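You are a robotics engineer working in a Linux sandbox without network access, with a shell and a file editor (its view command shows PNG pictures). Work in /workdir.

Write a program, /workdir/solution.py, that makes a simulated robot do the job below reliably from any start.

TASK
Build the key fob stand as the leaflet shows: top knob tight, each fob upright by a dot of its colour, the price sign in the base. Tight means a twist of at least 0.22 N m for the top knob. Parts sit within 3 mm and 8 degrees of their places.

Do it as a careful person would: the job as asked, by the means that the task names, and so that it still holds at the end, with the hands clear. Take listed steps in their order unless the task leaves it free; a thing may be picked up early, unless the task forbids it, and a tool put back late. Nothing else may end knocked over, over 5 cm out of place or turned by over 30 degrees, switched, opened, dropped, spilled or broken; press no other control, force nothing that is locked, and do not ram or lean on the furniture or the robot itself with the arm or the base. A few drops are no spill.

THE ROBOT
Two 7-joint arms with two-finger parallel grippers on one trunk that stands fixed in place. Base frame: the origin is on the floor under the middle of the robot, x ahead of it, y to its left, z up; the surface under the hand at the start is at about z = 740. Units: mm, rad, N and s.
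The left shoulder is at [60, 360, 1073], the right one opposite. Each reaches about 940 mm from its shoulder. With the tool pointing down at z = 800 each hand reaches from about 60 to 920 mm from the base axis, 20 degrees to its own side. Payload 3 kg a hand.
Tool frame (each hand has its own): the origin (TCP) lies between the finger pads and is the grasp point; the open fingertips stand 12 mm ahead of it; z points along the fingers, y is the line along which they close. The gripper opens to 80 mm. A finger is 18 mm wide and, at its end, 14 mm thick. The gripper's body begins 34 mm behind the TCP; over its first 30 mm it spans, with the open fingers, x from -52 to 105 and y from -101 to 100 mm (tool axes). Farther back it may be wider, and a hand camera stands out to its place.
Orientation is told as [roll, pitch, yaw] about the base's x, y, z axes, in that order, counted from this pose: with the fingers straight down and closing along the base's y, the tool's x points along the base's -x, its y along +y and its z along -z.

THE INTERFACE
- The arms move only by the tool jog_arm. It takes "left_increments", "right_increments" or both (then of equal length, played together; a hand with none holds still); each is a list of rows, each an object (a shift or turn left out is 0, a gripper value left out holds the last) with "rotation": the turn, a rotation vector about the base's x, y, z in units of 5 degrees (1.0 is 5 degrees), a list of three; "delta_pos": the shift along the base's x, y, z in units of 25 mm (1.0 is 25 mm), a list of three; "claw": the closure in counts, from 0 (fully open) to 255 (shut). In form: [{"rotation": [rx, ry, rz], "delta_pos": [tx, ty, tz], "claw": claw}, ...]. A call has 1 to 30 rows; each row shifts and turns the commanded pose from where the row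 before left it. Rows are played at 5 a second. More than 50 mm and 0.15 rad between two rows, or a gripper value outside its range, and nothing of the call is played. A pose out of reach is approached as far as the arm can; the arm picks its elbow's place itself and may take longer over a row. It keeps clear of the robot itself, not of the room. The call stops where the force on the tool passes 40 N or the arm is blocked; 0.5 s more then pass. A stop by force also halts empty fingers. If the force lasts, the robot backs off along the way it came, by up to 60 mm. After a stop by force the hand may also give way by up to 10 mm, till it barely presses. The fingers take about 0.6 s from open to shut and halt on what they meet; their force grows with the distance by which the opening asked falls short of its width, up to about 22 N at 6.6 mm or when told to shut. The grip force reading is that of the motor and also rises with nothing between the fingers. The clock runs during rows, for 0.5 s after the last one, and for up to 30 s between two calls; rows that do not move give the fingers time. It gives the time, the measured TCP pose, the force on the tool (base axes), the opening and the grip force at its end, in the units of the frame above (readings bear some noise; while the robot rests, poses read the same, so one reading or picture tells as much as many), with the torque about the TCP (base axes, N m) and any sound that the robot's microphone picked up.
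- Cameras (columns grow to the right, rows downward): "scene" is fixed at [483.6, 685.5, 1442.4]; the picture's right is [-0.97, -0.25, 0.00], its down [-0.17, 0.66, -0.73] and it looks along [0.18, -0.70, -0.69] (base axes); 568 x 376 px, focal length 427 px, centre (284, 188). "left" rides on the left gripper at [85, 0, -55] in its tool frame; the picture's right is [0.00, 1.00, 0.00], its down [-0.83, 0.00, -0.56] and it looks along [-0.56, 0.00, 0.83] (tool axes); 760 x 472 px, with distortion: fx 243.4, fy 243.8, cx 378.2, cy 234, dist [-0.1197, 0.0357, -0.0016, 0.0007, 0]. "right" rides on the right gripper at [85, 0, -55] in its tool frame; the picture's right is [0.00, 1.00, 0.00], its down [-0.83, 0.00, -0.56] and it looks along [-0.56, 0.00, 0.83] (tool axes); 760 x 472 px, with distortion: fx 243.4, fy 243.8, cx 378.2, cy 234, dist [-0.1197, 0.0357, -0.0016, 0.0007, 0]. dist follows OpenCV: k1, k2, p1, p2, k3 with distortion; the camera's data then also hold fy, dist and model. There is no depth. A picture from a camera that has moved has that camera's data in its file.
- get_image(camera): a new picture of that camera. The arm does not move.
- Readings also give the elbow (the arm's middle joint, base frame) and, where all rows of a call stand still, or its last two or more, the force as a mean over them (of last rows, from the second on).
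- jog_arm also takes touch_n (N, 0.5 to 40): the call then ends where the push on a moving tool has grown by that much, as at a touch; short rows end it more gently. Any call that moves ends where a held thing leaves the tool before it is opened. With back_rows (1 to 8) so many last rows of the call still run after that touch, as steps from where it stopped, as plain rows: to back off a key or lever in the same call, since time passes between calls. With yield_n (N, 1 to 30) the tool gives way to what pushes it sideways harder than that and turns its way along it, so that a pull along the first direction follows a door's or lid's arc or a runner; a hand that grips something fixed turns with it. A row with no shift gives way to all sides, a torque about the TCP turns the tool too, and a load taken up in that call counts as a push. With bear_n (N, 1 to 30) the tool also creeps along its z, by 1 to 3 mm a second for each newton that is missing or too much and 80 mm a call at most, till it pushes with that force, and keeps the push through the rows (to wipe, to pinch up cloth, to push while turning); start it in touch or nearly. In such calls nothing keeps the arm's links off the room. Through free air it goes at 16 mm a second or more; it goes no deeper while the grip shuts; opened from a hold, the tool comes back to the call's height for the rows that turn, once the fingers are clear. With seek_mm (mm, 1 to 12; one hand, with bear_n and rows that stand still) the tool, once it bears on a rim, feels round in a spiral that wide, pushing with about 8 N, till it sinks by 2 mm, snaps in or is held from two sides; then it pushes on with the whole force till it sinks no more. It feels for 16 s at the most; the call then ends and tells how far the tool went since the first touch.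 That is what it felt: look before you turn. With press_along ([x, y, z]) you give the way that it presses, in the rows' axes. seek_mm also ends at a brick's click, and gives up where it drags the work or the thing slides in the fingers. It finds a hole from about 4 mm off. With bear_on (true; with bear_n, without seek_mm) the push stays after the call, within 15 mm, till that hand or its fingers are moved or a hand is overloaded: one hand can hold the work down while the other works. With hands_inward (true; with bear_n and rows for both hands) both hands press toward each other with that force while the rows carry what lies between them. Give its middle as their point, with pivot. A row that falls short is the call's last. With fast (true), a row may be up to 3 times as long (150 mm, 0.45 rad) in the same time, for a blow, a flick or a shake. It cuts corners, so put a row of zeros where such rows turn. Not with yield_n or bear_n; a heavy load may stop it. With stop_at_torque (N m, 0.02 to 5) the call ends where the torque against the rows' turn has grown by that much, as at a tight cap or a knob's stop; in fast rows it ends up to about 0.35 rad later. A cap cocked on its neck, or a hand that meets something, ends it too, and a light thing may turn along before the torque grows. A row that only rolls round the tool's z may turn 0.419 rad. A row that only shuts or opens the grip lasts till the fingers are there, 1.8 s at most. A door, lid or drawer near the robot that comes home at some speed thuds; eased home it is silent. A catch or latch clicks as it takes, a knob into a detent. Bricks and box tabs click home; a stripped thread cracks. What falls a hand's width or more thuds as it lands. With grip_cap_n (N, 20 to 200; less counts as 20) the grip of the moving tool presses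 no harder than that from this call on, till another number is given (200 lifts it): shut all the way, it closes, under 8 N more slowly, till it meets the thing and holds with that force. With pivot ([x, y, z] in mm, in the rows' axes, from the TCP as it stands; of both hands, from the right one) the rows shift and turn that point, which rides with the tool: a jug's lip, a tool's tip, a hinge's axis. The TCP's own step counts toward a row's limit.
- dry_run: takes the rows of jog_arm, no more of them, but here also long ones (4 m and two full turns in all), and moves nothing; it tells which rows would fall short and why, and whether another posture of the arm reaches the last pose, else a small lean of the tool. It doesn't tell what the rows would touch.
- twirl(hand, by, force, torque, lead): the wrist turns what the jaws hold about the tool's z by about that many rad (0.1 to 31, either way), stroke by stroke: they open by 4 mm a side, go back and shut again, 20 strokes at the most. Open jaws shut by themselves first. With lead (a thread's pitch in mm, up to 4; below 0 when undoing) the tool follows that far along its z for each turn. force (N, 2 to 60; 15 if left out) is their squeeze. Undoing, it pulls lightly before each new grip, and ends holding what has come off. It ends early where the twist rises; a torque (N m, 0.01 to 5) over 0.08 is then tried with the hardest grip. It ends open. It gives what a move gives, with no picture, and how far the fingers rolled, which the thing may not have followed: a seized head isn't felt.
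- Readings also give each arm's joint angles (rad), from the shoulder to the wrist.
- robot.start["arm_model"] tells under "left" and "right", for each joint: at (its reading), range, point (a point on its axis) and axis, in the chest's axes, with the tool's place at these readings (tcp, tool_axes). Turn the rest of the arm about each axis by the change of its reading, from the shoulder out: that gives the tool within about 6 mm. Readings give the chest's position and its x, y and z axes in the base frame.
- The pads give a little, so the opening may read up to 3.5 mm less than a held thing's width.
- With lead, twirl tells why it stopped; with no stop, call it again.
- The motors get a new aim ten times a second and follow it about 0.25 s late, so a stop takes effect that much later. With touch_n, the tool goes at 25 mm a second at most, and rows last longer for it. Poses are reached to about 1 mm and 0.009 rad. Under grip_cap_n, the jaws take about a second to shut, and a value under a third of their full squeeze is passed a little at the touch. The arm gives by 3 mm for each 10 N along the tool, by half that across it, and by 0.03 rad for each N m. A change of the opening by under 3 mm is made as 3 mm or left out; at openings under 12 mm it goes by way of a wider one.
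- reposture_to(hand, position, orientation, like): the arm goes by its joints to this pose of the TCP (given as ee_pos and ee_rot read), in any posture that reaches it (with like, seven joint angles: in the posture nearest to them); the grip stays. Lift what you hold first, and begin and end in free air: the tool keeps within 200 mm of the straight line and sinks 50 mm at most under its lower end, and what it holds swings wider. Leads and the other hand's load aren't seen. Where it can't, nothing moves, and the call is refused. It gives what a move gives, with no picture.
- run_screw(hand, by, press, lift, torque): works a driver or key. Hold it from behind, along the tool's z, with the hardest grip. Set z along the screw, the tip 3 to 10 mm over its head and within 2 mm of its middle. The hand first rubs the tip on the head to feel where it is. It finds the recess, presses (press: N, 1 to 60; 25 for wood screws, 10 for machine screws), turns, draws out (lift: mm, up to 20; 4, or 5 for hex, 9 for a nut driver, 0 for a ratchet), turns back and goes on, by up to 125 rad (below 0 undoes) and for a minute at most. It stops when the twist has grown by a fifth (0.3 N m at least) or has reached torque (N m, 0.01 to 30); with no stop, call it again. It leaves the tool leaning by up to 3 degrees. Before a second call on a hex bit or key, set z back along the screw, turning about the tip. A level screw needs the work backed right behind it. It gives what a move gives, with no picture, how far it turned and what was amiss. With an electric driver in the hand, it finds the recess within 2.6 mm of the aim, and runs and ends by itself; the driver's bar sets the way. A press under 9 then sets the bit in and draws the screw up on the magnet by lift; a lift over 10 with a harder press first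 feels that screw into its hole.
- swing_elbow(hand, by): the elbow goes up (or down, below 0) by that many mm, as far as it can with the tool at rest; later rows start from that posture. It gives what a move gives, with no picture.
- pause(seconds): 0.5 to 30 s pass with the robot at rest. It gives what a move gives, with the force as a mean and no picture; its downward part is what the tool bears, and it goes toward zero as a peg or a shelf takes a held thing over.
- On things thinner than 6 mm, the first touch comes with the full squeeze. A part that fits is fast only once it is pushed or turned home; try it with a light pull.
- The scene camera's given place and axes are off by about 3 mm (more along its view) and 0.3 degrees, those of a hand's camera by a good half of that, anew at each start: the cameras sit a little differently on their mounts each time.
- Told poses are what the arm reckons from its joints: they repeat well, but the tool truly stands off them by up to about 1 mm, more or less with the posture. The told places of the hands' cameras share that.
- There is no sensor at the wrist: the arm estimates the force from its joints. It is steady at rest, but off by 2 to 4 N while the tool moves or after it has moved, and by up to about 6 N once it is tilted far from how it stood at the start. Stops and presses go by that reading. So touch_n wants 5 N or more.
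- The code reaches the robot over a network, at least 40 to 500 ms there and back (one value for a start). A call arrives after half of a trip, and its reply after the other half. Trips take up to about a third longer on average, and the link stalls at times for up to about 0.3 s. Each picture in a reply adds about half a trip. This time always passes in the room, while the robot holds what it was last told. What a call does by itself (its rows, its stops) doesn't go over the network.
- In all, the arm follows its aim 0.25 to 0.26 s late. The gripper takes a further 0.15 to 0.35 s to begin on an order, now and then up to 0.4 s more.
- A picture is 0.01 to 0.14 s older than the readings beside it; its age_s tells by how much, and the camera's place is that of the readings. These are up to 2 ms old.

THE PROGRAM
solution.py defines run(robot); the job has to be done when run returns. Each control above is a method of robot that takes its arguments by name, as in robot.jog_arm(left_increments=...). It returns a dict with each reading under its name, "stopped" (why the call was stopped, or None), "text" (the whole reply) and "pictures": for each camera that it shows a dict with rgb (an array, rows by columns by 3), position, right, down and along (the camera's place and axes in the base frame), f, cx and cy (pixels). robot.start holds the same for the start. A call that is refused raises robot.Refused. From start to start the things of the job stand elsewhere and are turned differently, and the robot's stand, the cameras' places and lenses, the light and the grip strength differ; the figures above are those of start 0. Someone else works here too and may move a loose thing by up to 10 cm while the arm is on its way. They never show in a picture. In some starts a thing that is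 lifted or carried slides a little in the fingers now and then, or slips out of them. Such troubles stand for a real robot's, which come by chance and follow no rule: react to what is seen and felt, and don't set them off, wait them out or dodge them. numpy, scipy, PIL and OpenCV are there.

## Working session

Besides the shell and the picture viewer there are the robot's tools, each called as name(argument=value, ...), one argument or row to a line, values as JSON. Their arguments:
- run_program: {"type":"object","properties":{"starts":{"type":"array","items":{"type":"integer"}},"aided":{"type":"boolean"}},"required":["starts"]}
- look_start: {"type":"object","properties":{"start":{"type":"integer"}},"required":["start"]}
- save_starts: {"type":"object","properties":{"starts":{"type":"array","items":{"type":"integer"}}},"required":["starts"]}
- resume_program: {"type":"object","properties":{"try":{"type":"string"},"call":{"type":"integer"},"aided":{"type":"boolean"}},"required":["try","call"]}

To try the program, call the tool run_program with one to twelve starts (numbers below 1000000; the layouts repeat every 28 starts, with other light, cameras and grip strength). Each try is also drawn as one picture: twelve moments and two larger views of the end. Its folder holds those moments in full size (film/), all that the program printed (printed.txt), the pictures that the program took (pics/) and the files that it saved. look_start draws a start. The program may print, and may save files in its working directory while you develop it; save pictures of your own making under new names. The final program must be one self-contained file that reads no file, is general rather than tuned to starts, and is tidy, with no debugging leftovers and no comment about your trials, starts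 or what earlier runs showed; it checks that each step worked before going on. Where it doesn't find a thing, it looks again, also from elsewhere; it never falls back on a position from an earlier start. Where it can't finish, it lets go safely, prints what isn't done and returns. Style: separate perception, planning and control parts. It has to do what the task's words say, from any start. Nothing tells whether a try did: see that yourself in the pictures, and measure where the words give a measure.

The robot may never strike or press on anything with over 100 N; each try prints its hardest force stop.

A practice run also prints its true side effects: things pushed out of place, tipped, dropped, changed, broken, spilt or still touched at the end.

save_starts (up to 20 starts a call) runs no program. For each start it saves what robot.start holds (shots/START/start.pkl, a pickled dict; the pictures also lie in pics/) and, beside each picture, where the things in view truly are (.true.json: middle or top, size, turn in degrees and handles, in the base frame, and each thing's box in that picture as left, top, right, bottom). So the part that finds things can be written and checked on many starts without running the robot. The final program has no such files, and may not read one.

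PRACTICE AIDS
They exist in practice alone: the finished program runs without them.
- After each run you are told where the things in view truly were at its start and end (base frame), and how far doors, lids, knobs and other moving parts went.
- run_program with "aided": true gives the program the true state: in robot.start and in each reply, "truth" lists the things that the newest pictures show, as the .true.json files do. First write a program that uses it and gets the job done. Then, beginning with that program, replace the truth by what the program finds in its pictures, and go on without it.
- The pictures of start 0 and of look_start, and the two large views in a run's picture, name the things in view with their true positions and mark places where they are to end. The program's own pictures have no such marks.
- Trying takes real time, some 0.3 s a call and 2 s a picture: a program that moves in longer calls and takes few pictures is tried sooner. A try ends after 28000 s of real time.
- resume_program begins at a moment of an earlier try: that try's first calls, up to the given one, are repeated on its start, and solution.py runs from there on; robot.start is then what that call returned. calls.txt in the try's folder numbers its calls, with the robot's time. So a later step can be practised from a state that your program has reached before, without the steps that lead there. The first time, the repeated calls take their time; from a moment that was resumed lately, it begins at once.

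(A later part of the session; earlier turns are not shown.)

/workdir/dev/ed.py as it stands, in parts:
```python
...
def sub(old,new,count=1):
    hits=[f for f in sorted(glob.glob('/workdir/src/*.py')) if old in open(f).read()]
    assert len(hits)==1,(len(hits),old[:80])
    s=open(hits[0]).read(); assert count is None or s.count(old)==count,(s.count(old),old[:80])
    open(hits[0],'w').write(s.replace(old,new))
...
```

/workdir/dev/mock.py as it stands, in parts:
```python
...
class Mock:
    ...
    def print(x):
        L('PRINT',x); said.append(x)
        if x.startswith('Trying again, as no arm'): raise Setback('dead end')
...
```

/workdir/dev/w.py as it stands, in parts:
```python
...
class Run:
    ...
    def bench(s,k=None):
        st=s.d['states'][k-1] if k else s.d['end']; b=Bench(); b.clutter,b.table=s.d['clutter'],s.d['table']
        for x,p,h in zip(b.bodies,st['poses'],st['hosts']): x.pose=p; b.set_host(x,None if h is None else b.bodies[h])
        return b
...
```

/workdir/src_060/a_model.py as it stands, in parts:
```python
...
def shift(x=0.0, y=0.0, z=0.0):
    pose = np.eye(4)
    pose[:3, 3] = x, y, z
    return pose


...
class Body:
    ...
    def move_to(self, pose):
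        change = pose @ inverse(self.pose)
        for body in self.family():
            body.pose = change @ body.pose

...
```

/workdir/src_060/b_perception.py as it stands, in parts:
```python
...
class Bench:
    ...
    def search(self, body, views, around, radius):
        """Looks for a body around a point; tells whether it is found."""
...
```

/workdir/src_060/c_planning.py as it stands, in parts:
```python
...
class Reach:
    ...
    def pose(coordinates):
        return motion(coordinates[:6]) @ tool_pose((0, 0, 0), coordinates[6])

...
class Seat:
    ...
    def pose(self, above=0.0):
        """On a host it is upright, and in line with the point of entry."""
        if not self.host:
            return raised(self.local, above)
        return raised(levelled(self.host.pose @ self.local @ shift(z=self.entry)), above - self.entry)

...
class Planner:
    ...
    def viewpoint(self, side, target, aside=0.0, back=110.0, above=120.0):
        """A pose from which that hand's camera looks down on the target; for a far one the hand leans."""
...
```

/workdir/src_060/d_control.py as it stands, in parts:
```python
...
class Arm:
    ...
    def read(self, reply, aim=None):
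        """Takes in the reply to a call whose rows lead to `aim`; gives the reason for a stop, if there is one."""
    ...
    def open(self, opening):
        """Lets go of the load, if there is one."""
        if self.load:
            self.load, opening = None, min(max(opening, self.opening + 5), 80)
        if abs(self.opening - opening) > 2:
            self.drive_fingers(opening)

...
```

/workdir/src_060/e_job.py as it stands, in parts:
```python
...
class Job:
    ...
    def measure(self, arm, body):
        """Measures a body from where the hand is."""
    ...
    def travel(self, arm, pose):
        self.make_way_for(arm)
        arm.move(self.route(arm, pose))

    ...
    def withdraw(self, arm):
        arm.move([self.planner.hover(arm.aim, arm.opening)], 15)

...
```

```bash
cd /workdir && grep -n "base" runs/060_start202/log.txt | cut -c1-200 | head -40; echo -----; grep -n "base" runs/060_start204/log.txt | cut -c1-200 | head -40
```

```text
40:  33    65  fit refine base pic 10 [788.7  81.1 739.1   0.3   0.   -6.4] d [ 0.29 -0.3  -0.94  0.32 -0.01 -0.08] sup 0.83 pres 0.78
57:  44    85  fit refine base pic 12 [788.5  80.8 738.7   0.3   0.   -6.3] d [-0.18 -0.31 -0.32  0.27  0.02  0.06] sup 0.85 pres 0.83
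86:  64   134   fit refine base pic 16 [789.   81.5 739.3   0.4   0.2  -7.1] d [ 0.56  0.65  0.57  0.38  0.19 -0.76] sup 0.86 pres 0.97
111:  86   165   fit refine base pic 17 [771.1  76.2 739.    0.4  -0.   -5.8] d [ 0.02  1.28  0.24  0.38 -0.05  0.56] sup 0.88 pres 0.88
116:  89   182   fit refine base pic 18 [770.4  75.9 739.5   0.4   0.2  -5.8] d [-0.67 -0.31  0.51  0.41  0.19  0.02] sup 0.87 pres 0.83
130: 100   200   fit refine base pic 19 [751.8  56.3 738.6   0.4   0.   -5.3] d [ 0.63  1.52 -0.35  0.4  -0.02  0.72] sup 0.87 pres 0.85
146: 113   238  fit refine base pic 21 [752.1  55.5 739.1  -0.   -0.   -5.4] d [ 0.32 -0.77  0.5  -0.01 -0.03 -0.09] sup 0.88 pres 1.00
166: 128   269  fit refine base pic 23 [752.3  54.3 739.7   0.1   0.   -5.4] d [ 0.17 -1.18  0.54  0.11  0.03 -0.03] sup 0.87 pres 0.90
209: 161   326  fit refine base pic 28 [753.2  55.9 738.6   0.6   0.   -5. ] d [ 0.93  1.62 -1.03  0.64 -0.02  0.43] sup 0.86 pres 0.62
235: 179   358  fit refine base pic 31 [753.6  55.6 739.    0.6  -0.2  -5.1] d [ 0.4  -0.36  0.36  0.56 -0.27 -0.17] sup 0.85 pres 0.67
250: 188   374   fit refine base pic 33 [753.   56.2 738.9   0.6  -0.   -5. ] d [-0.58  0.59 -0.04  0.59 -0.05  0.08] sup 0.80 pres 0.44
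286: 215   584  fit refine base pic 36 [749.7  55.2 738.8   0.3   0.2  -4.9] d [-3.32 -0.96 -0.18  0.33  0.16  0.14] sup 0.38 pres 0.84
287: 215   584  PRINT Trying again, as the base is not where it was.
301: 224   601  > find base
307: 231   611   search base pic 39 2 True [750.3  56.3 847.5] z [-0.0, -0.0, 1.0] xz -0.00 None
321: 242   630  fit refine base pic 41 [750.6  56.8 740.    0.1   0.  -42.2] d [ 0.28  0.48  0.03  0.06 -0.02  0.23] sup 0.86 pres 0.98
346: 259   656  fit refine base pic 44 [751.   55.8 739.3   0.   -0.  -42.3] d [ 0.41 -1.   -0.75  0.   -0.02 -0.07] sup 0.85 pres 0.87
368: 270   672   fit refine base pic 46 [750.1  57.  739.    0.1   0.3 -42.3] d [-0.91  1.23 -0.31  0.32  0.13 -0.08] sup 0.86 pres 0.94
384: 284   702   fit refine base pic 47 [ 682.9  105.6  738.7   -0.1    0.1 -161.5] d [ 0.66 -1.43 -1.29  0.15 -0.01  0.59] sup 0.86 pres 0.83
400: 298   728  fit refine base pic 49 [ 682.1  104.7  740.     0.1    0.1 -161.4] d [-0.78 -0.94  1.28 -0.09 -0.13  0.06] sup 0.84 pres 1.00
429: 320   764  fit refine base pic 52 [ 682.1  105.7  739.7   -0.2   -0.2 -161.3] d [-0.05  1.03 -0.31  0.11  0.23  0.14] sup 0.84 pres 1.00
455: 338   797  fit refine base pic 55 [ 681.3  104.6  739.7   -0.3   -0.  -161.6] d [-0.8  -1.06  0.    0.27  0.12 -0.27] sup 0.75 pres 0.91
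485: 361   846  fit refine base pic 58 [ 681.7  104.1  740.1   -0.1   -0.3 -161.8] d [ 0.47 -0.59  0.39  0.01  0.31 -0.22] sup 0.78 pres 0.91
513: 382   891  fit refine base pic 61 [ 682.3  104.6  740.3    0.     0.1 -161.7] d [ 0.57  0.53  0.23  0.01 -0.09  0.05] sup 0.75 pres 1.00
534: 395   914   fit refine base pic 63 [ 682.1  105.9  739.1   -0.2    0.1 -161.6] d [-0.19  1.33 -1.24  0.26 -0.04  0.14] sup 0.86 pres 0.81
548: 406   933   fit refine base pic 64 [682.4 106.2 739.1  -0.2  -0.1 153.1] d [-0.21  3.09 -0.87  0.19  0.02 -0.34] sup 0.86 pres 0.88
563: 419   956  fit refine base pic 66 [682.1 105.6 740.1  -0.    0.3 153. ] d [-0.24 -0.62  1.02 -0.1  -0.29 -0.09] sup 0.75 pres 1.00
609: 455  1014  fit refine base pic 69 [682.  105.1 738.9  -0.3  -0.  153.1] d [-0.14 -0.5  -1.28  0.27 -0.13  0.12] sup 0.78 pres 0.81
637: 476  1053  fit refine base pic 72 [682.  106.  739.3   0.1   0.1 153.2] d [ 0.07  0.91  0.39 -0.15 -0.    0.07] sup 0.82 pres 0.91
665: 497  1095  fit refine base pic 75 [681.8 103.8 739.8   0.1  -0.1 152.9] d [-0.27 -2.2   0.54 -0.03  0.08 -0.29] sup 0.79 pres None
687: 511  1119   fit refine base pic 77 [682.3 105.9 739.   -0.2  -0.  153.1] d [ 0.57  2.08 -0.84  0.18 -0.04  0.15] sup 0.83 pres None
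701: 522  1140   fit refine base pic 78 [681.8 104.9 738.8  -0.   -0.1 106.4] d [ 0.53  2.83 -1.16  0.07  0.01 -1.28] sup 0.85 pres 0.97
716: 535  1166  fit refine base pic 80 [682.6 103.2 739.6  -0.3   0.5 106.1] d [ 0.77 -1.65  0.76 -0.43 -0.44 -0.32] sup 0.80 pres 0.98
745: 556  1198  fit refine base pic 83 [681.2 104.4 740.   -0.5  -0.1 106.1] d [-1.39  1.18  0.42  0.27 -0.4   0.06] sup 0.80 pres 0.92
-----
40:  33    78  fit refine base pic 10 [796.9 -11.1 739.    0.1  -0.2  -3. ] d [ 1.83  0.62 -1.    0.04 -0.21  0.18] sup 0.86 pres 0.89
59:  47   110  fit refine base pic 12 [795.8 -11.2 738.3   0.3   0.4  -2.9] d [-1.12 -0.16 -0.72  0.37  0.38  0.14] sup 0.87 pres 0.96
105:  83   183  fit refine base pic 17 [796.  -10.  738.8   0.3   0.3  -2.9] d [ 0.19  1.2   0.49  0.28  0.33 -0.06] sup 0.90 pres 1.00
122:  94   205  fit refine base pic 19 [795.3 -10.6 739.3  -0.1   0.5  -2.9] d [-0.64 -0.58  0.51 -0.03  0.52  0.06] sup 0.81 pres 0.90
151: 114   257   fit refine base pic 23 [795.4 -12.1 739.9  -0.4   0.3  -3. ] d [ 0.07 -1.47  0.64 -0.37  0.33 -0.14] sup 0.78 pres 0.77
167: 128   293   fit refine base pic 24 [706.1   1.2 738.3   0.1   0.4  -2.5] d [-0.32  1.51 -0.94  0.1   0.38  0.08] sup 0.84 pres 0.86
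181: 140   318  fit refine base pic 26 [704.7   1.7 738.7   0.4   0.2  -2.5] d [-1.4   0.41  0.38  0.43  0.17 -0.01] sup 0.79 pres 0.44
209: 160   356  fit refine base pic 29 [703.3   1.7 738.6   0.3   0.4  -2.3] d [-1.38  0.01 -0.15  0.31  0.36  0.19] sup 0.79 pres 0.57
231: 177   386   fit refine base pic 31 [703.2   1.6 738.3  -0.1   0.4  -2.5] d [-0.14 -0.05 -0.29 -0.08  0.4  -0.22] sup 0.82 pres 0.85
267: 205   631  fit refine base pic 34 [701.9  -2.3 738.8   0.4   0.5  -5.8] d [-1.24 -3.9   0.53  0.45  0.5  -3.22] sup 0.27 pres 0.47
268: 205   631  PRINT Trying again, as the base is not where it was.
281: 213   650  > find base
287: 220   662   search base pic 37 2 True [703.4  -2.3 847.5] z [-0.0, 0.0, 1.0] xz -0.00 None
301: 231   687  fit refine base pic 39 [ 704.4   -2.8  738.8   -0.2   -0.1 -156.5] d [ 1.02 -0.49 -1.24  0.09  0.17  0.12] sup 0.76 pres 0.98
328: 251   729  fit refine base pic 42 [ 703.8   -3.   738.6    0.2   -0.5 -156.6] d [-0.63 -0.25 -0.17 -0.36  0.39 -0.06] sup 0.84 pres 1.00
357: 273   774  fit refine base pic 45 [ 703.8   -1.6  739.3    0.1   -0.1 -156.3] d [-0.    1.46  0.75 -0.11  0.11  0.32] sup 0.83 pres 0.99
377: 284   793   fit refine base pic 47 [ 704.3   -2.4  739.     0.2    0.2 -156.4] d [ 0.54 -0.83 -0.33 -0.11 -0.25 -0.14] sup 0.85 pres 0.96
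391: 295   818   fit refine base pic 48 [703.8  18.4 738.1   0.3   0.2  83.4] d [-0.31 -0.86 -1.95 -0.18  0.35 -0.2 ] sup 0.87 pres 0.93
405: 306   842  fit refine base pic 50 [703.8  19.7 739.4   0.   -0.   83.3] d [-0.03  1.27  1.34  0.01  0.03 -0.12] sup 0.82 pres 0.93
432: 326   883  fit refine base pic 53 [703.6  18.5 738.4   0.2   0.2  83.3] d [-0.18 -1.11 -0.97 -0.13  0.23 -0.  ] sup 0.83 pres 0.98
461: 348   927  fit refine base pic 56 [702.9  19.2 739.3  -0.1   0.1  83.3] d [-0.62  0.67  0.87 -0.08 -0.11  0.06] sup 0.78 pres 0.91
488: 367   967  fit refine base pic 59 [704.1  18.1 739.    0.2  -0.2  83.2] d [ 1.12 -1.09 -0.25  0.22  0.16 -0.12] sup 0.78 pres 1.00
509: 379   992   fit refine base pic 61 [703.8  18.6 738.9  -0.1   0.1  83.2] d [-0.28  0.47 -0.14 -0.1  -0.08  0.01] sup 0.80 pres 0.59
524: 391  1020   fit refine base pic 62 [705.   18.4 738.4  -0.3  -0.  -52.1] d [ 1.7   0.76 -1.65 -0.21  0.27 -0.06] sup 0.85 pres 0.80
538: 402  1044  fit refine base pic 64 [704.9  18.9 739.5  -0.3  -0.3 -52.1] d [-0.11  0.49  1.11 -0.4   0.04 -0.  ] sup 0.79 pres 0.90
564: 421  1084  fit refine base pic 67 [704.1  17.6 738.6  -0.5  -0.2 -52.3] d [-0.75 -1.32 -0.84 -0.45  0.27 -0.11] sup 0.80 pres 0.82
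591: 441  1125  fit refine base pic 70 [704.7  18.6 739.3   0.   -0.3 -52.1] d [ 0.55  1.03  0.72 -0.17 -0.19  0.15] sup 0.80 pres None
616: 458  1163  fit refine base pic 73 [704.7  18.6 739.1  -0.1   0.4 -52.1] d [ 0.02 -0.07 -0.26  0.26  0.33 -0.03] sup 0.80 pres 0.81
638: 472  1198   fit refine base pic 75 [705.   18.6 738.8   0.2  -0.  -52.2] d [ 0.24  0.09 -0.32  0.11 -0.2  -0.04] sup 0.83 pres 0.74
653: 484  1228   fit refine base pic 76 [703.3  20.9 738.2   0.2  -0.   98.6] d [-0.79  2.19 -1.75 -0.03  0.23  0.38] sup 0.85 pres 0.79
667: 495  1256  fit refine base pic 78 [703.   20.4 739.    0.4  -0.   98.6] d [-0.27 -0.48  0.7  -0.    0.36 -0.01] sup 0.79 pres 1.00
693: 513  1290  fit refine base pic 81 [702.5  22.  739.5   0.   -0.1  98.5] d [-0.47  1.6   0.54  0.06  0.03 -0.05] sup 0.79 pres 0.96
```

```bash
cd /workdir && cat src/e_job.py
```

```text
# =============================================================================
# The job
# =============================================================================

PATIENCE = 14           # steps in a row that may seat nothing
KNOB_TORQUE = 0.45      # N m
SURVEY_SPOTS = {"left": ((540, 170), (700, 130), (740, 400), (540, 470)),
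                "right": ((540, -130), (700, -70), (740, -330), (540, -430))}
# Where to feel for a hole, in mm along the part's own axes. Each round begins with a fresh look.
PECKS = (((0, 0), (1, 0), (-1, 0), (0, 0.9), (0, -0.9)),
         ((0, 0), (1.8, 0), (-1.8, 0), (0.9, 0.9), (-0.9, -0.9), (0, 2), (0, -2)),
         ((0, 0), (-0.9, 0.9), (0.9, -0.9), (2.7, 0), (-2.7, 0), (0, 3.3), (0, -3.3)),
         ((2, 2), (-2, 2), (-2, -2), (2, -2), (4, 0), (-4, 0), (0, 4.6), (0, -4.6)))


class Job:
    def __init__(self, robot):
        self.arms = {side: Arm(robot, side) for side in ("left", "right")}
        self.bench = Bench()
        self.planner = Planner(self.bench, {side: arm.shoulder for side, arm in self.arms.items()})
        self.seats = all_seats(self.bench)
        self.seated = {}        # the parts that are in place, each with its seat
        self.lost = []          # things that have to be looked for
        self.found = []         # things that have been looked for since the last part was seated
        self.ways_back = {}     # how to put back each part that has been taken up
        self.knob_tight = False

    @property
    def to_place(self):
        return [part for part in self.bench.parts if part not in self.seated]

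    def free_seats(self, name):
        return [seat for seat in self.seats[name] if seat not in self.seated.values()]

    # ---- the steps of the leaflet ----

    def build(self):
        self.survey()
        most, idle = 0, 0
        while self.to_place:
            try:
                self.recover()
                self.next_step()
            except Setback as setback:
                print(f"Trying again, as {setback}.")
                self.note_lost(setback.lost)
            most, idle = (len(self.seated), 0) if len(self.seated) > most else (most, idle + 1)
            if idle > PATIENCE:
                raise Setback("the work does not get on")

    def next_step(self):
        if self.bench.knob in self.seated and not self.knob_tight:
            return self.tighten_knob()
        for name in dict.fromkeys(part.name for part in self.to_place):
            parts = sorted((part for part in self.to_place if part.name == name), key=lambda part: not part.tipped)
            on_post = parts[0] in self.bench.stack
            actions = [self.bring, self.move_base_for if on_post else self.move_stand_for]
            if on_post and not parts[0].tipped:
                actions.reverse()
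            actions += [self.right_tier, self.drag]
            if any(action(part) for action, part in itertools.product(actions, parts)):
                return
            if on_post:
                break
        if self.to_place:
            self.note_lost(self.bench.base)
            raise Setback(f"no arm can take the {self.to_place[0].name} to its place", self.to_place[0])

    def bring(self, part):
        """Takes a part to its seat or to a better place on the table, if an arm can."""
        seats, on_edge = self.free_seats(part.name), "tier" in part.name and 48 < tilt(part.pose) < 132
        transfer = (on_edge and self.choose(self.planner.letdowns(part))
                    or self.choose(self.planner.transfers(part, seats))
                    or self.choose(self.planner.relays(part, seats)))
        if transfer:
            with self.learning(self.arms[transfer.side], part, transfer.pick_pose(), transfer.place_pose()):
                self.carry_out(self.arms[transfer.side], transfer)
        return bool(transfer)

    def tighten_knob(self):
        base, knob = self.bench.base, self.bench.knob
        holds = self.planner.knob_holds(levelled(base.pose), (0,))
        if not holds:
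            raise Setback("no arm can turn the knob", base)
        side, hold = holds[0]
        arm, pose = self.arms[side], levelled(base.pose) @ hold.pose
        self.reach_for(arm, base, hold)
        tight = any(arm.run_down(knob) and arm.wring(shift(*arm.pose[:3, 3] - pose[:3, 3]) @ pose, KNOB_TORQUE)
                    for _ in range(7))
        self.withdraw(arm)
        knob.move_to(self.seated[knob].pose(-KNOB_THREAD))
        if not tight:
            raise Setback("the knob does not come tight")
        self.confirm(arm, knob)
        self.knob_tight = True

    # ---- looking ----

    def survey(self):
        for height in (325, 290, 360):
            views = []
            for side, arm in self.arms.items():
                self.overhead(arm, tool_pose((*arm.pose[:2, 3], TABLE_Z + height)))
                self.overhead(arm, arm.rest_pose)
            for side, arm in self.arms.items():
                shots = []
                for spot in SURVEY_SPOTS[side]:
                    self.overhead(arm, tool_pose((*spot, TABLE_Z + height)))
                    shots.append(arm.picture())
                self.overhead(arm, arm.rest_pose)
                arm.camera.calibrate(shots)
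                views += [arm.camera.view(*shot) for shot in shots]
            missing = self.bench.survey(views)
            if not missing:
                return
        raise Setback("these are not to be seen: " + ", ".join(thing.name for thing in missing))

    def views_of(self, point, above):
        """Pictures of a point from one side after the other."""
        sides = sorted(self.arms, key=lambda side: length(self.arms[side].shoulder - point))
        for side, aside in itertools.product(sides, (0, 60, -60, 120, -120)):
            arm, pose = self.arms[side], self.planner.viewpoint(side, point, aside, 30, above)
            if self.can_travel(arm, pose):
                self.travel(arm, pose)
                arm.open(80)
                yield arm.look()

    def find(self, body):
        """Looks for a body around the place where it last was, and then from close by."""
        views, around = [], np.r_[body.middle[:2], TABLE_Z]
        # In its seat a part may show too little of its outline, as a sleeve does on wood of its own kind.
        seats = [self.seated[body]] if body in self.seated else self.seats[body.name] if body.reversible else []
        for view in self.views_of(around, 170):
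            views.append(view)
            if len(views) >= 2 and self.bench.search(body, views, around, 200 + 40 * len(views)):
                closer = list(itertools.islice(self.views_of(body.middle, 90), 3)) if body.tipped else []
                if not closer or self.bench.search(body, closer, body.middle, 60):
                    return
            elif len(views) >= 3 and any(self.bench.found_at(body, seat.pose(), views) for seat in seats):
                return
        raise Setback(f"the {body.name} is not to be seen")

    def measure(self, arm, body):
        """Measures a body from where the hand is."""
        view, whole = arm.look(), self.bench.whole_of(body)
        if not self.bench.refine(whole, [view]):
            raise Setback(f"the {whole.name} is not where it was", whole)
        # What sits on another thing may be hidden by its neighbours; it is known well enough from that thing.
        if body is not whole and not self.bench.refine(body, [view]) and body.tipped:
            raise Setback(f"the {body.name} is not where it was", body)
        return view

    def confirm(self, arm, part):
        """Makes sure that a part sits where it was put."""
        if part in self.bench.stack:
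            self.travel(arm, self.planner.viewpoint(arm.side, part.middle))
        for view in itertools.chain([arm.look()], itertools.islice(self.views_of(part.middle, 120), 2)):
            if self.bench.sits(part, view):
                return view
        raise Setback(f"the {part.name} does not sit in its place", part)

    def check_others(self, view):
        """Makes sure that no part in this picture has left its place."""
        for part in self.bench.missing(view):
            if part not in self.found:
                raise Setback(f"the {part.name} has left its place", part)

    # ---- after a setback ----

    @contextmanager
    def learning(self, arm, part, pick, place):
        """Where the hand is blocked at one of these poses, the planner is told to try another way next time."""
        try:
            yield
        except Setback as setback:
            if isinstance(setback, Blocked):
                self.planner.avoid(arm.side, place if arm.load else pick)
            setback.lost = setback.lost or part
            raise

    def note_lost(self, body):
        for one in (self.bench.whole_of(body), body) if body else ():
            if one not in self.lost:
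                self.lost.append(one)

    def recover(self):
        self.free_hands()
        while self.lost:
            body = self.lost[0]
            self.find(body)
            self.found.append(self.lost.pop(0))
            self.seated.pop(body, None)
            for seat in self.free_seats(body.name) if body in self.bench.parts else ():
                if seat.holds(body):
                    self.seated[body] = seat
                    self.bench.set_host(body, seat.host)
            if "tier" in body.name and body.tipped:
                self.find(self.bench.base)      # a falling tier is heavy enough to shift it
        self.knob_tight &= self.bench.knob in self.seated

    def free_hands(self):
        """Puts what a hand holds back where it came from or, failing that, on a free spot."""
        for arm in self.arms.values():
            transfer = self.ways_back.pop(arm.load, None)
            if arm.load in self.bench.parts and not transfer:
                self.note_lost(arm.load)
                transfer = self.planner.way_down(arm.side, arm.load, Hold(arm.grip, round(arm.load_width)))
            if transfer:
                with self.learning(arm, arm.load, arm.aim, transfer.place_pose()):
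                    arm.follow(self.planner.carry_route(transfer, arm.aim))
                    self.insert(arm, transfer)
        self.lower_loads()

    def lower_loads(self):
        """Sets what a hand holds straight down on whatever is under it."""
        for arm in self.arms.values():
            if arm.load:
                self.note_lost(arm.load)
                arm.feel(raised(arm.aim, TABLE_Z - 4 - arm.load.surface(8)[:, 2].min()), 4, 14)
                arm.open(min(arm.opening + FINGER_ROOM, 80))
                self.withdraw(arm)

    # ---- moving about ----

    def overhead(self, arm, pose):
        if not arm.is_at(pose):
            arm.move([pose])

    def route(self, arm, pose):
        return self.planner.route(arm.side, arm.aim, pose, arm.opening)

    def make_way_for(self, arm):
        """Sends the other arm to rest, and this one too if it has got into an awkward posture."""
        for other in sorted(self.arms.values(), key=lambda other: other is arm):
            if other is not arm or other.swivel > 55 or other.bent_over:
                self.send_to_rest(other)

    def send_to_rest(self, arm):
        """With its wrist bent over backwards, an arm has to go to some other pose high up, and on by its joints."""
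        detours = [tool_pose((*spot, arm.rest_pose[2, 3]), 0, pitch)
                   for pitch in (-60, -45, 0) for spot in (arm.pose[:2, 3], *SURVEY_SPOTS[arm.side])]
        ways = (self.route(arm, pose) for pose in [arm.rest_pose, *detours])
        way = [] if arm.is_at(arm.rest_pose) else next(filter(arm.can_follow, ways), None)
        if way is None:
            arm.struggle_up()
        else:
            arm.move(way)
        if arm.swivel > 22 or not arm.is_at(arm.rest_pose):
            arm.unwind()

    def travel(self, arm, pose):
        self.make_way_for(arm)
        arm.move(self.route(arm, pose))

    def can_travel(self, arm, pose, *further):
        self.make_way_for(arm)
        return arm.can_follow([*self.route(arm, pose), *further])

    def withdraw(self, arm):
        arm.move([self.planner.hover(arm.aim, arm.opening)], 15)

    # ---- handling the parts ----

    def choose(self, transfers):
        """The first of these transfers that the robot says it can follow."""
        for transfer in transfers[:12]:
            arm, pick, place = self.arms[transfer.side], transfer.pick_pose(), transfer.place_pose()
            way = self.planner.carry_route(transfer, raised(pick, self.planner.lift(transfer.part)))
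            if self.can_travel(arm, pick) and self.can_travel(arm, pick, *way, place, raised(place, 55)):
                return transfer
        return None

    def carry_out(self, arm, transfer):
        part, seat = transfer.part, transfer.seat
        if transfer.hides_seat:
            self.travel(arm, transfer.ready_pose())
            self.measure(arm, seat.host)
        self.reach_for(arm, part, transfer.hold)
        self.deliver(arm, transfer)
        if seat.host:
            view = self.confirm(arm, part)
            self.seated[part], self.found = seat, []
            self.check_others(view)
        elif not seat.steady:
            self.note_lost(part)

    def deliver(self, arm, transfer):
        """Shuts the fingers on the part, takes it to its seat and leaves it there."""
        part = transfer.part
        lifted = raised(arm.aim, self.planner.lift(part))
        way = self.planner.carry_route(transfer, lifted)
        self.ways_back[part] = self.planner.way_back(transfer)
        arm.grasp(part, transfer.hold)
        self.bench.set_host(part, None)
        arm.move([lifted], 6)
        arm.follow(way)
        self.insert(arm, transfer)

    def reach_for(self, arm, body, hold):
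        """Brings the open fingers around a body, after a look at it from just above."""
        self.travel(arm, self.planner.hover(body.pose @ hold.pose, hold.opening, arm.opening))
        arm.open(hold.opening)
        self.check_others(self.measure(arm, body))
        pose = (body.pose if body.tipped else levelled(body.pose)) @ hold.pose
        arm.move([raised(pose, arm.aim[2, 3] - pose[2, 3])])
        if hold.shallow:
            left = arm.feel(raised(pose, -3), 1.5) - 3
            body.move_to(raised(body.pose, left + TIP_CLEARANCE))
            arm.move([raised(arm.aim, TIP_CLEARANCE)])
        else:
            left = arm.feel(pose, 5, 9)
        if left > 3:
            self.withdraw(arm)
            raise Blocked(f"something is in the way of the fingers at the {body.name}", body)

    def take_aim(self, arm, transfer):
        """Measures the seat, if the load leaves it in view, and how the load sits in the fingers."""
        part = transfer.part
        view = arm.look() if transfer.hides_seat else self.measure(arm, transfer.seat.host)
        grip = self.bench.grip_seen(part, view, arm.grip)
        if grip is None:
            self.ways_back.pop(part, None)
            raise Setback(f"the {part.name} has shifted in the fingers")
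        arm.carry(part, grip)

    def engage(self, arm, transfer):
        """Lowers the load, feeling about for the hole if need be; gives the tool's pose for the seated part."""
        seat = transfer.seat
        for pecks in PECKS:
            if seat.host:
                self.take_aim(arm, transfer)
            ready, rim = arm.aim, 0.0
            for peck in pecks:
                seated = seat.pose() @ transfer.twin @ shift(*peck) @ arm.grip
                arm.move([raised(seated, arm.aim[2, 3] - seated[2, 3])])
                left = arm.feel(raised(seated, seat.entry - 12 if seat.slides else -3),
                                1.5 if transfer.hold.shallow else 3)
                if left < max(7, min(rim - 3, 11)) or not seat.entry:
                    return seated
                rim = left
                arm.play([raised(arm.aim, 4)])
            arm.move([ready], 6)
        raise Blocked(f"the {transfer.part.name} does not go into its place", transfer.part)

    def insert(self, arm, transfer):
        """Sets the load in its seat and lets go."""
        part, seat = transfer.part, transfer.seat
        seated = self.engage(arm, transfer)
        if seat.slides:
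            arm.feel(raised(seated, transfer.drop), 5, 9)
        arm.open(transfer.hold.opening)
        arm.follow(arm.path(seat.way_out, 5))
        part.move_to(righted(part, seat.pose() @ transfer.twin))
        self.bench.set_host(part, seat.host)
        self.withdraw(arm)

    # ---- parts that the fingers cannot get around ----

    def drag(self, part):
        """Presses the shut fingers on a lying part and pulls it to a better place, if there is one."""
        for side, hold, pull in self.planner.drags(part, self.free_seats(part.name))[:12]:
            arm, press = self.arms[side], part.pose @ hold.pose
            if self.can_travel(arm, press, shift(*pull) @ press):
                with self.learning(arm, part, press, press):
                    self.reach_for(arm, part, hold)
                self.note_lost(part)
                part.move_to(shift(*pull) @ part.pose)
                arm.wipe(pull)
                self.withdraw(arm)
                return True
        return False

    def right_tier(self, tier):
        """Turns a tier over where it lies, if it is upside down and there is room."""
        for _, side, up, down in self.planner.turnovers(tier)[:60:3] if "tier" in tier.name and tier.overturned else ():
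            arm, way = self.arms[side], up.low_way() + up.steep_way()[-1:] + down.low_way()[::-1]
            if self.can_travel(arm, *way):
                with self.learning(arm, tier, way[0], way[-1]):
                    self.reach_for(arm, tier, Hold(inverse(tier.pose) @ way[0], 80, shallow=True))
                    self.note_lost(tier)
                    self.turn_over(arm, tier, up, down)
                return True
        return False

    def turn_over(self, arm, tier, up, down):
        """Stands a tier on its edge, takes a deeper hold of it, and lets it down on its other face."""
        rim, steep_way = Hold(down.grip(4), DISC_THICKNESS), up.steep_way()
        transfer = Transfer(0, arm.side, tier, down.deep_hold(), down.seat(), np.eye(4))
        arm.follow(arm.path([raised(pose, 1) for pose in up.low_way()], 5))
        tier.move_to(arm.pose @ inverse(rim.pose))
        arm.grasp(tier, rim)
        arm.follow(arm.path(steep_way, 8))
        arm.open(DISC_THICKNESS + 6)
        arm.feel(transfer.pick_pose(), 4)
        self.deliver(arm, transfer)

    # ---- handling the stand ----

    def move_base_for(self, part):
        """Moves the base by its post, if that makes the rest of the stack easier."""
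        base, stack = self.bench.base, self.bench.stack
        spot = self.planner.better_spot(stack[stack.index(part):])
        if spot is None:
            return False
        goal = shift(*(spot - base.pose[:2, 3])) @ base.pose
        return self.move_stand(goal, self.planner.post_holds(goal))

    def move_stand_for(self, part):
        """Moves and turns the stand by its knob, if that brings the part or its seat within reach."""
        names = dict.fromkeys(other.name for other in [part, *self.to_place])
        goal = self.planner.stand_goal(part, [self.free_seats(name) for name in names])
        return goal is not None and self.move_stand(goal, self.planner.knob_holds(goal))

    def move_stand(self, goal, holds):
        """Uses the first of these holds that the robot says it can follow, if there is one."""
        for side, hold in holds[:12]:
            arm, pick, place = self.arms[side], levelled(self.bench.base.pose) @ hold.pose, goal @ hold.pose
            if self.can_travel(arm, pick, raised(place, 25)):
                with self.learning(arm, self.bench.base, pick, place):
                    self.shift_stand(arm, hold, goal)
                return True
            self.planner.avoid(side, place)
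        return False

    def shift_stand(self, arm, hold, goal):
        """Lifts the stand a little and sets it down at the goal."""
        base = self.bench.base
        self.reach_for(arm, base, hold)
        height = arm.pose[2, 3]
        arm.grasp(base, hold)
        end = goal @ arm.grip
        end = raised(end, height - end[2, 3])
        arm.move([raised(arm.aim, STAND_LIFT + 3)], 10)
        arm.ferry(raised(end, STAND_LIFT + 3))
        arm.feel(raised(arm.aim, -STAND_LIFT - 6), 3, 14)
        arm.open(hold.opening)
        base.move_to(raised(levelled(base.pose), goal[2, 3] - base.pose[2, 3]))
        self.withdraw(arm)
        self.travel(arm, self.planner.viewpoint(arm.side, base.middle))
        self.measure(arm, base)

    def finish(self):
        """Lets go of everything and takes the hands clear."""
        for step in (self.free_hands, self.lower_loads, *[lambda: self.make_way_for(None)] * 2):
            try:
                step()
            except Setback as setback:
                print(f"On the way out, {setback}.")


def run(robot):
    job = Job(robot)
    try:
        job.build()
    except Setback as setback:
        print(f"Stopped, as {setback}.")
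    job.finish()
    undone = [f"{part.name} not in place" for part in job.to_place] + ["knob not tight"] * (not job.knob_tight)
    print("Not done: " + ", ".join(undone) + "." if undone else "The key fob stand is built.")
```

```bash
cd /workdir && cat src/d_control.py; W=200 dev/lg 060_start202 186 204 all
```

```text
# =============================================================================
# Control
# =============================================================================

ROWS_PER_CALL = 30
STRIDE = 45.0   # mm a row
TOUCH = 6.0     # N
REST_JOINTS = [-0.5, -0.6, 0.0, 2.6, 0.0, 1.1, -0.5]    # rad


class Setback(Exception):
    """A step has not worked out. `lost` is a thing whose place is no longer known."""

    def __init__(self, reason, lost=None):
        super().__init__(reason)
        self.lost = lost


class Blocked(Setback):
    """The hand has not got to where it was to go."""


class Arm:
    """One arm with its gripper and camera. What it holds moves along with it."""

    def __init__(self, robot, side):
        self.robot, self.side = robot, side
        self.load, self.grip, self.load_width = None, None, 0.0
        self.read(robot.start)
        self.aim = self.pose
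        self.camera = Camera(robot.start["pictures"][side], self.pose)
        self.shoulder = (np.array(robot.start["arm_model"][side]["point"][0]) @ robot.start["chest axes"]
                         + robot.start["chest position"])
        self.rest_pose = tool_pose((390, 540 * np.sign(self.shoulder[1]), TABLE_Z + 340))

    def read(self, reply, aim=None):
        """Takes in the reply to a call whose rows lead to `aim`; gives the reason for a stop, if there is one."""
        attitude = Rotation.from_euler("xyz", reply[f"{self.side}_ee_rot"]).as_rotvec(degrees=True)
        self.pose = motion(np.r_[reply[f"{self.side}_ee_pos"], attitude]) @ TOOL_DOWN
        self.opening, self.twist = reply[f"{self.side}_width"], reply[f"{self.side}_wrist_torque"][2]
        self.weight = -reply[f"{self.side}_contact_force"][2]
        joints = np.degrees(reply[f"{self.side}_joint angles"])
        self.swivel, self.bent_over = abs(joints[2]), abs(joints[4]) > 90 and joints[5] < 0
        stopped = reply["stopped"] or ""
        if aim is None or stopped and "row's line" not in stopped:
            aim = self.pose
        elif stopped:
            along = unit(aim[:3, 3] - self.aim[:3, 3])
            aim = shift(*along * (along @ (self.pose[:3, 3] - aim[:3, 3]))) @ aim
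        # Rows count from the commanded pose, which is not told. The measured pose scatters around it.
        offset, spin = step_between(np.eye(4), inverse(aim) @ self.pose)
        self.aim = aim @ motion(np.r_[offset, spin] * (0.3 if self.is_at(aim, 1.5, 0.7) else 1))
        if self.load:
            self.load.move_to(self.pose @ inverse(self.grip))
            if self.opening < self.load_width - 4:
                lost, self.load = self.load, None
                raise Setback(f"the {lost.name} has slipped from the fingers", lost)
        return stopped

    def is_at(self, pose, distance=4.0, angle=2.5):
        offset, spin = step_between(self.pose, pose)
        return length(offset) < distance and length(spin) < angle

    def call(self, control, **arguments):
        try:
            return getattr(self.robot, control)(**arguments)
        except self.robot.Refused as refusal:
            raise Setback(f"the robot refuses {control} ({refusal})") from refusal

    def picture(self):
        return self.call("get_image", camera=self.side)["pictures"][self.side], self.opening

    def look(self):
        return self.camera.view(*self.picture())

    def rows(self, poses, **extra):
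        steps = [step_between(*pair) for pair in zip([self.aim, *poses], poses)]
        rows = [{"delta_pos": (offset / 25).tolist(), "rotation": (spin / 5).tolist()} for offset, spin in steps]
        return {f"{self.side}_increments": [row | extra for row in rows]}

    def play(self, poses, **options):
        """Sends a row for each pose; gives the reason for a stop, if there is one."""
        while poses:
            poses = self.path(poses[:1], 49, swing=8.4)[:-1] + poses
            batch, poses = poses[:ROWS_PER_CALL], poses[ROWS_PER_CALL:]
            stopped = self.read(self.call("jog_arm", **self.rows(batch), **options), batch[-1])
            if stopped or not self.is_at(batch[-1], 30, 10):
                return stopped or "out of reach"
        return ""

    def drive_fingers(self, opening):
        """A stop by force halts the fingers short of their squeeze, so the order is then given again."""
        for _ in range(3):
            rows = self.rows([self.aim], claw=round(255 * (1 - opening / 80)))
            if not self.read(self.call("jog_arm", **rows), self.aim):
                return

    def unwind(self):
        """Brings the elbow, which creeps aside in the course of work, upright again at the rest pose."""
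        self.read(self.call("reposture_to", hand=self.side, position=self.rest_pose[:3, 3].tolist(),
                            orientation=[0, 0, 0], like=REST_JOINTS))

    def path(self, corners, stride, **options):
        return [pose for pair in zip([self.aim, *corners], corners)
                for pose in Reach(self.shoulder).between(*pair, stride, **options)]

    def can_follow(self, corners):
        poses = self.path(corners, 50, swing=12)
        poses = poses[::-(len(poses) // ROWS_PER_CALL + 1)][::-1]
        return not poses or "fall short" not in self.call("dry_run", **self.rows(poses))["text"]

    def follow(self, poses):
        """Goes through free air, a row for each pose."""
        stopped = self.play(poses)
        if poses and not stopped and not self.is_at(poses[-1], 1.5, 0.7):
            stopped = self.play(self.path(poses[-1:], 10, eased=True))
        if stopped or poses and not self.is_at(poses[-1]):
            raise Blocked(f"the {self.side} arm has not got to its aim ({stopped or 'out of reach'})")

    def move(self, corners, stride=STRIDE, swing=7.5):
        self.follow(self.path(corners, stride, swing=swing, eased=True))

    def feel(self, pose, stride, touch=TOUCH):
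        """Goes toward the pose until something is in the way; gives the height that is left."""
        for _ in range(4):
            before = self.pose[2, 3]
            stopped = self.play(self.path([pose], stride), touch_n=touch)
            left = self.pose[2, 3] - pose[2, 3]
            if not stopped or left < 1.5 or before - self.pose[2, 3] < 3:
                break
            # The force reading drifts on the way, so a touch counts once it comes twice at one place.
            self.play([raised(self.aim, 2)])
        return left

    def ferry(self, pose):
        """Carries a heavy load toward the pose, but halts where its weight leaves the hand."""
        weight = self.weight
        for _ in range(12):
            if not self.play(self.path([pose], 10, swing=5, eased=True), touch_n=TOUCH) or self.weight < weight - 7:
                return

    def struggle_up(self):
        """Feels its way up as well as a wrist at its limit allows; leaning outward eases the wrist."""
        position = np.r_[self.pose[:2, 3], self.rest_pose[2, 3]]
        coordinates = Reach(self.shoulder).coordinates(self.pose)
        coordinates[:6] = np.r_[position, 55 * unit(np.cross(position - self.shoulder, UP))]
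        if self.feel(Reach.pose(coordinates), 8, 15) < -40:
            raise Blocked(f"the {self.side} arm finds no way up")

    def wipe(self, offset):
        """Moves sideways while pressing down."""
        self.play([self.aim] * 6 + self.path([shift(*offset) @ self.aim], 9), bear_n=10, press_along=[0, 0, -1])

    def open(self, opening):
        """Lets go of the load, if there is one."""
        if self.load:
            self.load, opening = None, min(max(opening, self.opening + 5), 80)
        if abs(self.opening - opening) > 2:
            self.drive_fingers(opening)

    def grasp(self, body, hold):
        """Shuts the fingers on a body; they centre it, so only offsets along their faces remain."""
        offset, spin = step_between(np.eye(4), inverse(body.pose @ hold.pose) @ self.pose)
        self.drive_fingers(0)
        if not (-3.5 < self.opening - hold.width < 1.5 if hold.final else self.opening > hold.width / 2):
            self.open(hold.opening)
            raise Blocked(f"the fingers have missed the {body.name}", body)
        self.carry(body, hold.pose @ motion(np.r_[offset, spin] * (1, 0, 1, 0, 1, 0)))

    def carry(self, body, grip):
        self.load, self.grip, self.load_width = body, grip, self.opening
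        body.move_to(self.pose @ inverse(grip))

    def run_down(self, body):
        """Turns the body between the fingers along a 1 mm thread; tells whether it has met its seat."""
        stopped = self.read(self.call("twirl", hand=self.side, by=31, force=30, torque=0.2, lead=1.0))
        self.open(max(self.opening, body.grip_width + FINGER_ROOM))     # a stop by force leaves the fingers shut
        if "nothing" in stopped:
            raise Setback(f"the {body.name} is not between the fingers", body)
        return bool(stopped)

    def wring(self, pose, torque):
        """Turns clockwise while pressing down, which keeps the work from turning; tells whether the torque is met."""
        idle, opening = [self.twist], self.opening
        self.move([pose])
        idle.append(self.twist)
        self.drive_fingers(0)
        self.play([self.aim] * 8, bear_n=15)
        rest, twists, met = np.median(idle + [self.twist]), [0.0] * 4, False
        while not met and len(twists) < 20:
            if self.play([self.aim @ turn("z", angle) for angle in (2, 4, 4, 4)], bear_n=15):
                break
            twists.append(self.twist - rest)
            # Weak fingers slide round before the full torque is reached, so a lasting smaller one counts too.
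            met = np.mean(twists[-2:]) >= torque or np.mean(twists[-5:]) >= 0.7 * torque
        self.aim = self.pose
        self.open(opening)
        return met


186 pic 32 left
186 fit sits knob pic 32 [753.4 54.9 946.3 -0.1 0.1 0.] d [0.82 1.45 -0.66 -0.12 0.09 0.] sup 0.77 pres 0.88
186 > tighten_knob
187 jog l 11 [751.5 51.4 990.6] [0.6 0.2 -69.1] F [-0.4 2. 1.3] Tz -0.02 w 49.6 
188 pic 33 left
188 fit refine base pic 33 [753. 56.2 738.9 0.6 0 -5.] d [-0.58 0.59 -0.04 0.59 -0.05 0.08] sup 0.80 pres 0.44
189 jog l 1 [752.3 53.8 990.] [0.2 -0.1 -68.6] F [-1. 1.1 0.2] Tz -0.01 w 49.6 
190 jog l 6 {t9} [752.4 54.2 963.5] [0.2 -0.1 -68.6] F [0.2 1.5 0.2] Tz -0.10 w 49.6 
190 = feel [752. 54.1 963.9 0. 0. -68.8] -> -0.44
191 twi l 0 {'by': 31, 'force': 30, 'torque': 0.2, 'lead': 1.0} [752.9 53.8 959.3] [-0.5 0.5 130.9] F [-0.5 0.6 0.] Tz -0.20 w 54.5 ['fingers rolled: 18.5', 'strokes: 7']
191 = run_down knob -> False
192 twi l 0 {'by': 31, 'force': 30, 'torque': 0.2, 'lead': 1.0} [750.1 56.1 957.] [0.1 0.4 130.3] F [0.1 1.8 0.5] Tz -0.09 w 54.2 ['fingers rolled: 15.708', 'strokes: 6']
192 = run_down knob -> False
193 twi l 0 {'by': 31, 'force': 30, 'torque': 0.2, 'lead': 1.0} [750.5 55.9 956.2] [0.1 -0.6 -117.8] F [-0.2 2.7 -0.5] Tz 0.07 w 54.2 the twist at the wrist rose to the torque asked for ['fingers roll
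193 = run_down knob -> True
194 jog l 10 [750.3 55.7 956.] [-0.1 -0.3 -68.7] F [-1.3 1.1 0.3] Tz -0.15 w 54.2 
195 jog l 1 [750.2 55.7 956.] [-0.1 -0.3 -68.8] F [-0.8 0. -0.6] Tz -0.10 w 35.7 
196 jog l 8 {'bear_n': 15} [750.3 55.6 956.] [0. -0.6 -68.8] F [-7.9 3.8 16.] Tz -0.22 w 35.7 
197 jog l 4 {'bear_n': 15} [750.3 54.9 955.7] [0. -0.4 -71.8] F [-6. 2.7 15.1] Tz 0.19 w 35.4 
198 jog l 4 {'bear_n': 15} [750.3 54.6 955.6] [0. -0.5 -75.7] F [-5.6 1.2 18.] Tz 0.35 w 35.4 
199 jog l 4 {'bear_n': 15} [750.3 54.6 955.6] [0.1 -0.3 -79.5] F [-5.6 2.2 16.3] Tz 0.65 w 35.4 
200 jog l 1 [750.2 54.7 955.6] [0.1 -0.3 -79.5] F [-0.6 2.2 -0.3] Tz 0.05 w 54.2 
200 = wring [750.5 55.9 956.2 0. 0. -68.9] -> True
201 jog l 6 [750.1 56.2 981.] [-0.2 0. -80.5] F [-0.7 2.6 -0.1] Tz -0.06 w 54.2 
202 jog l 5 [749.7 53.6 990.8] [0.2 -0.3 -80.] F [-0.5 1.8 0.8] Tz -0.03 w 54.2 
203 jog l 11 [652.5 97.7 1073.] [0.3 -0.3 -23.8] F [-0.4 2.1 -0.4] Tz -0.06 w 54.2 
204 pic 34 left
204 fit sits knob pic 34 [752.4 55.2 938.5 -0.3 -0.2 -5.] d [-0.39 1.29 -2.47 -0.35 -0.2 -0.] sup 0.88 pres 0.92
```

```bash
cd /workdir && cat > tmp/drift.py <<'E'
import re,glob,numpy as np
def vec(s): return np.array([float(x) for x in re.search(r'\[([^\]]*)\]',s).group(1).split()])
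for f in sorted(glob.glob('runs/0[56][089]_start*/log.txt')):
    if not re.search('05[89]|060',f): continue
    L=open(f).read().split('\n')
    tw=[i for i,l in enumerate(L) if ' twi' in l]
    if not tw: continue
    i0=tw[0]
    b0=[vec(l) for l in L[:i0] if 'fit refine base' in l][-1]
    p0=[vec(l) for l in L[:i0] if '= feel' in l][-1]
    iw=[i for i,l in enumerate(L) if '= wring' in l][-1]
    m=re.search(r'\[([^\]]*)\]',L[iw-1]); p1=np.array([float(x) for x in m.group(1).split()])
    for l in L[iw:]:
        if 'fit refine base' in l and float(re.search(r'sup ([\d.]+)',l).group(1))>0.6:
            b1=vec(l);break
    d=(b1-b0)[:2]; t=p1[:2]-p0[:2]
    print(f[5:17],'base moved',d.round(1),'tool',t.round(1),'err now %.1f with %.1f'%(np.linalg.norm(d),np.linalg.norm(d-t)))
E
python3 tmp/drift.py
```

```text
058_start176 base moved [-2.5 -3. ] tool [-2. -1.] err now 3.9 with 2.1
058_start177 base moved [-0.9 -2.6] tool [-1.6 -0.1] err now 2.8 with 2.6
058_start178 base moved [ 1.2 -1.7] tool [ 0.9 -0.8] err now 2.1 with 0.9
058_start179 base moved [1.  0.6] tool [0.9 1.1] err now 1.2 with 0.5
058_start180 base moved [-0.1 -1.6] tool [ 1.2 -0.2] err now 1.6 with 1.9
058_start181 base moved [-1.9 -2.2] tool [0.1 0.8] err now 2.9 with 3.6
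058_start182 base moved [ 0.1 -1.7] tool [ 0.7 -3.2] err now 1.7 with 1.6
058_start183 base moved [2.4 0.4] tool [ 0.4 -1.9] err now 2.4 with 3.0
058_start184 base moved [-1.1 -3.6] tool [-1.  -1.8] err now 3.8 with 1.8
058_start185 base moved [ 0.2 -1.3] tool [-0.6 -1.1] err now 1.3 with 0.8
058_start186 base moved [-0.9 -1.2] tool [-0.5 -0.7] err now 1.5 with 0.6
058_start187 base moved [ 1.2 -1. ] tool [0.4 0.5] err now 1.6 with 1.7
059_start188 base moved [-0.8  0.8] tool [-0.8 -0.3] err now 1.1 with 1.1
059_start189 base moved [ 0.5 -0.2] tool [ 1.3 -2.8] err now 0.5 with 2.7
059_start190 base moved [-26.9  -6. ] tool [-25.5  -5.6] err now 27.6 with 1.5
059_start191 base moved [-2.6 -2. ] tool [-1.4  0.1] err now 3.3 with 2.4
059_start192 base moved [-0.1 -2.3] tool [ 0.7 -2.4] err now 2.3 with 0.8
059_start193 base moved [ 1.  -0.1] tool [ 1.  -0.7] err now 1.0 with 0.6
059_start194 base moved [-1.  -3.3] tool [-0.6 -0.4] err now 3.4 with 2.9
059_start195 base moved [-0.3  0.5] tool [-0.3  2.3] err now 0.6 with 1.8
059_start196 base moved [0.5 1.5] tool [0.  0.4] err now 1.6 with 1.2
059_start197 base moved [3.1 1.1] tool [1.7 2.1] err now 3.3 with 1.7
059_start198 base moved [0.8 0.6] tool [ 0.7 -1.5] err now 1.0 with 2.1
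059_start199 base moved [2.3 2.2] tool [0.3 0.8] err now 3.2 with 2.4
060_start200 base moved [-2.6  0.4] tool [-2.8  0.1] err now 2.6 with 0.4
060_start201 base moved [-1.1 -0.4] tool [-0.9  0.2] err now 1.2 with 0.6
060_start202 base moved [-2.4  0.6] tool [-1.8  0.6] err now 2.5 with 0.6
060_start203 base moved [-0.1 -1.5] tool [-1. -2.] err now 1.5 with 1.0
060_start204 base moved [ 1.2 -4.4] tool [-0.2 -1.2] err now 4.6 with 3.5
060_start205 base moved [-0.4 -0.1] tool [-0.5  1.7] err now 0.4 with 1.8
060_start206 base moved [ 0.1 -0.8] tool [-1.1 -1. ] err now 0.8 with 1.2
060_start207 base moved [ 0.9 -2.1] tool [ 1.  -0.4] err now 2.3 with 1.7
060_start208 base moved [-1.   0.5] tool [0.3 2.3] err now 1.1 with 2.2
060_start209 base moved [-2.  -1.7] tool [-1.8 -0.3] err now 2.6 with 1.4
060_start210 base moved [ 0.  -0.8] tool [-0.2 -0.9] err now 0.8 with 0.2
060_start211 base moved [0.3 0.7] tool [-0.3 -1. ] err now 0.8 with 1.8
```

```bash
cd /workdir && cat > tmp/e1.py <<'E'
exec(open('dev/ed.py').read())
sub('''                    for _ in range(7))
        self.withdraw(arm)
''','''                    for _ in range(7))
        base.move_to(shift(*arm.pose[:2, 3] - pose[:2, 3]) @ base.pose)     # the stand goes where the hand drifts
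        self.withdraw(arm)
''')
sub('''        self.knob_tight = True

''','''        self.knob_tight = True
        self.measure_stand(arm)

''')
sub('''    def confirm(self, arm, part):''','''    def measure_stand(self, arm):
        self.travel(arm, self.planner.viewpoint(arm.side, self.bench.base.middle))
        self.measure(arm, self.bench.base)

    def confirm(self, arm, part):''')
sub('''        self.withdraw(arm)
        self.travel(arm, self.planner.viewpoint(arm.side, base.middle))
        self.measure(arm, base)
''','''        self.withdraw(arm)
        self.measure_stand(arm)
''')
E
python3 tmp/e1.py && diff -r src src_060; python3 dev/lint.py; dev/build.sh; grep -n "def move_to" -A12 src/a_model.py
```

```text
diff -r src/e_job.py src_060/e_job.py
90d89
<         base.move_to(shift(*arm.pose[:2, 3] - pose[:2, 3]) @ base.pose)     # the stand goes where the hand drifts
97d95
<         self.measure_stand(arm)
155,158d152
<     def measure_stand(self, arm):
<         self.travel(arm, self.planner.viewpoint(arm.side, self.bench.base.middle))
<         self.measure(arm, self.bench.base)
< 
445c439,440
<         self.measure_stand(arm)
---
>         self.travel(arm, self.planner.viewpoint(arm.side, base.middle))
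>         self.measure(arm, base)
ARITY 1105 lean_of(poses).apply(unit((flange - self.shoulder) * (1, 1, 0)))
ARITY 1132 lean.inv().apply(-pose[:3, 0])
undefined set()
foreign attributes Refused T __annotations__ accumulate all any append argmax argmin as_matrix as_rotvec astype copy default_rng extend fromkeys get inv items join max min permutation pop ravel repeat reshape reverse shape solve sum svd tolist transpose
long []
2534 solution.py
208:    def move_to(self, pose):
209-        change = pose @ inverse(self.pose)
210-        for body in self.family():
211-            body.pose = change @ body.pose
212-
213-    def surface(self, spacing):
214-        return apply(self.pose, np.vstack([solid.surface(spacing) for solid in self.solids if not solid.is_mark]))
215-
216-    @property
217-    def middle(self):
218-        return apply(self.pose, UP * self.height / 2)
219-
220-    @property
```

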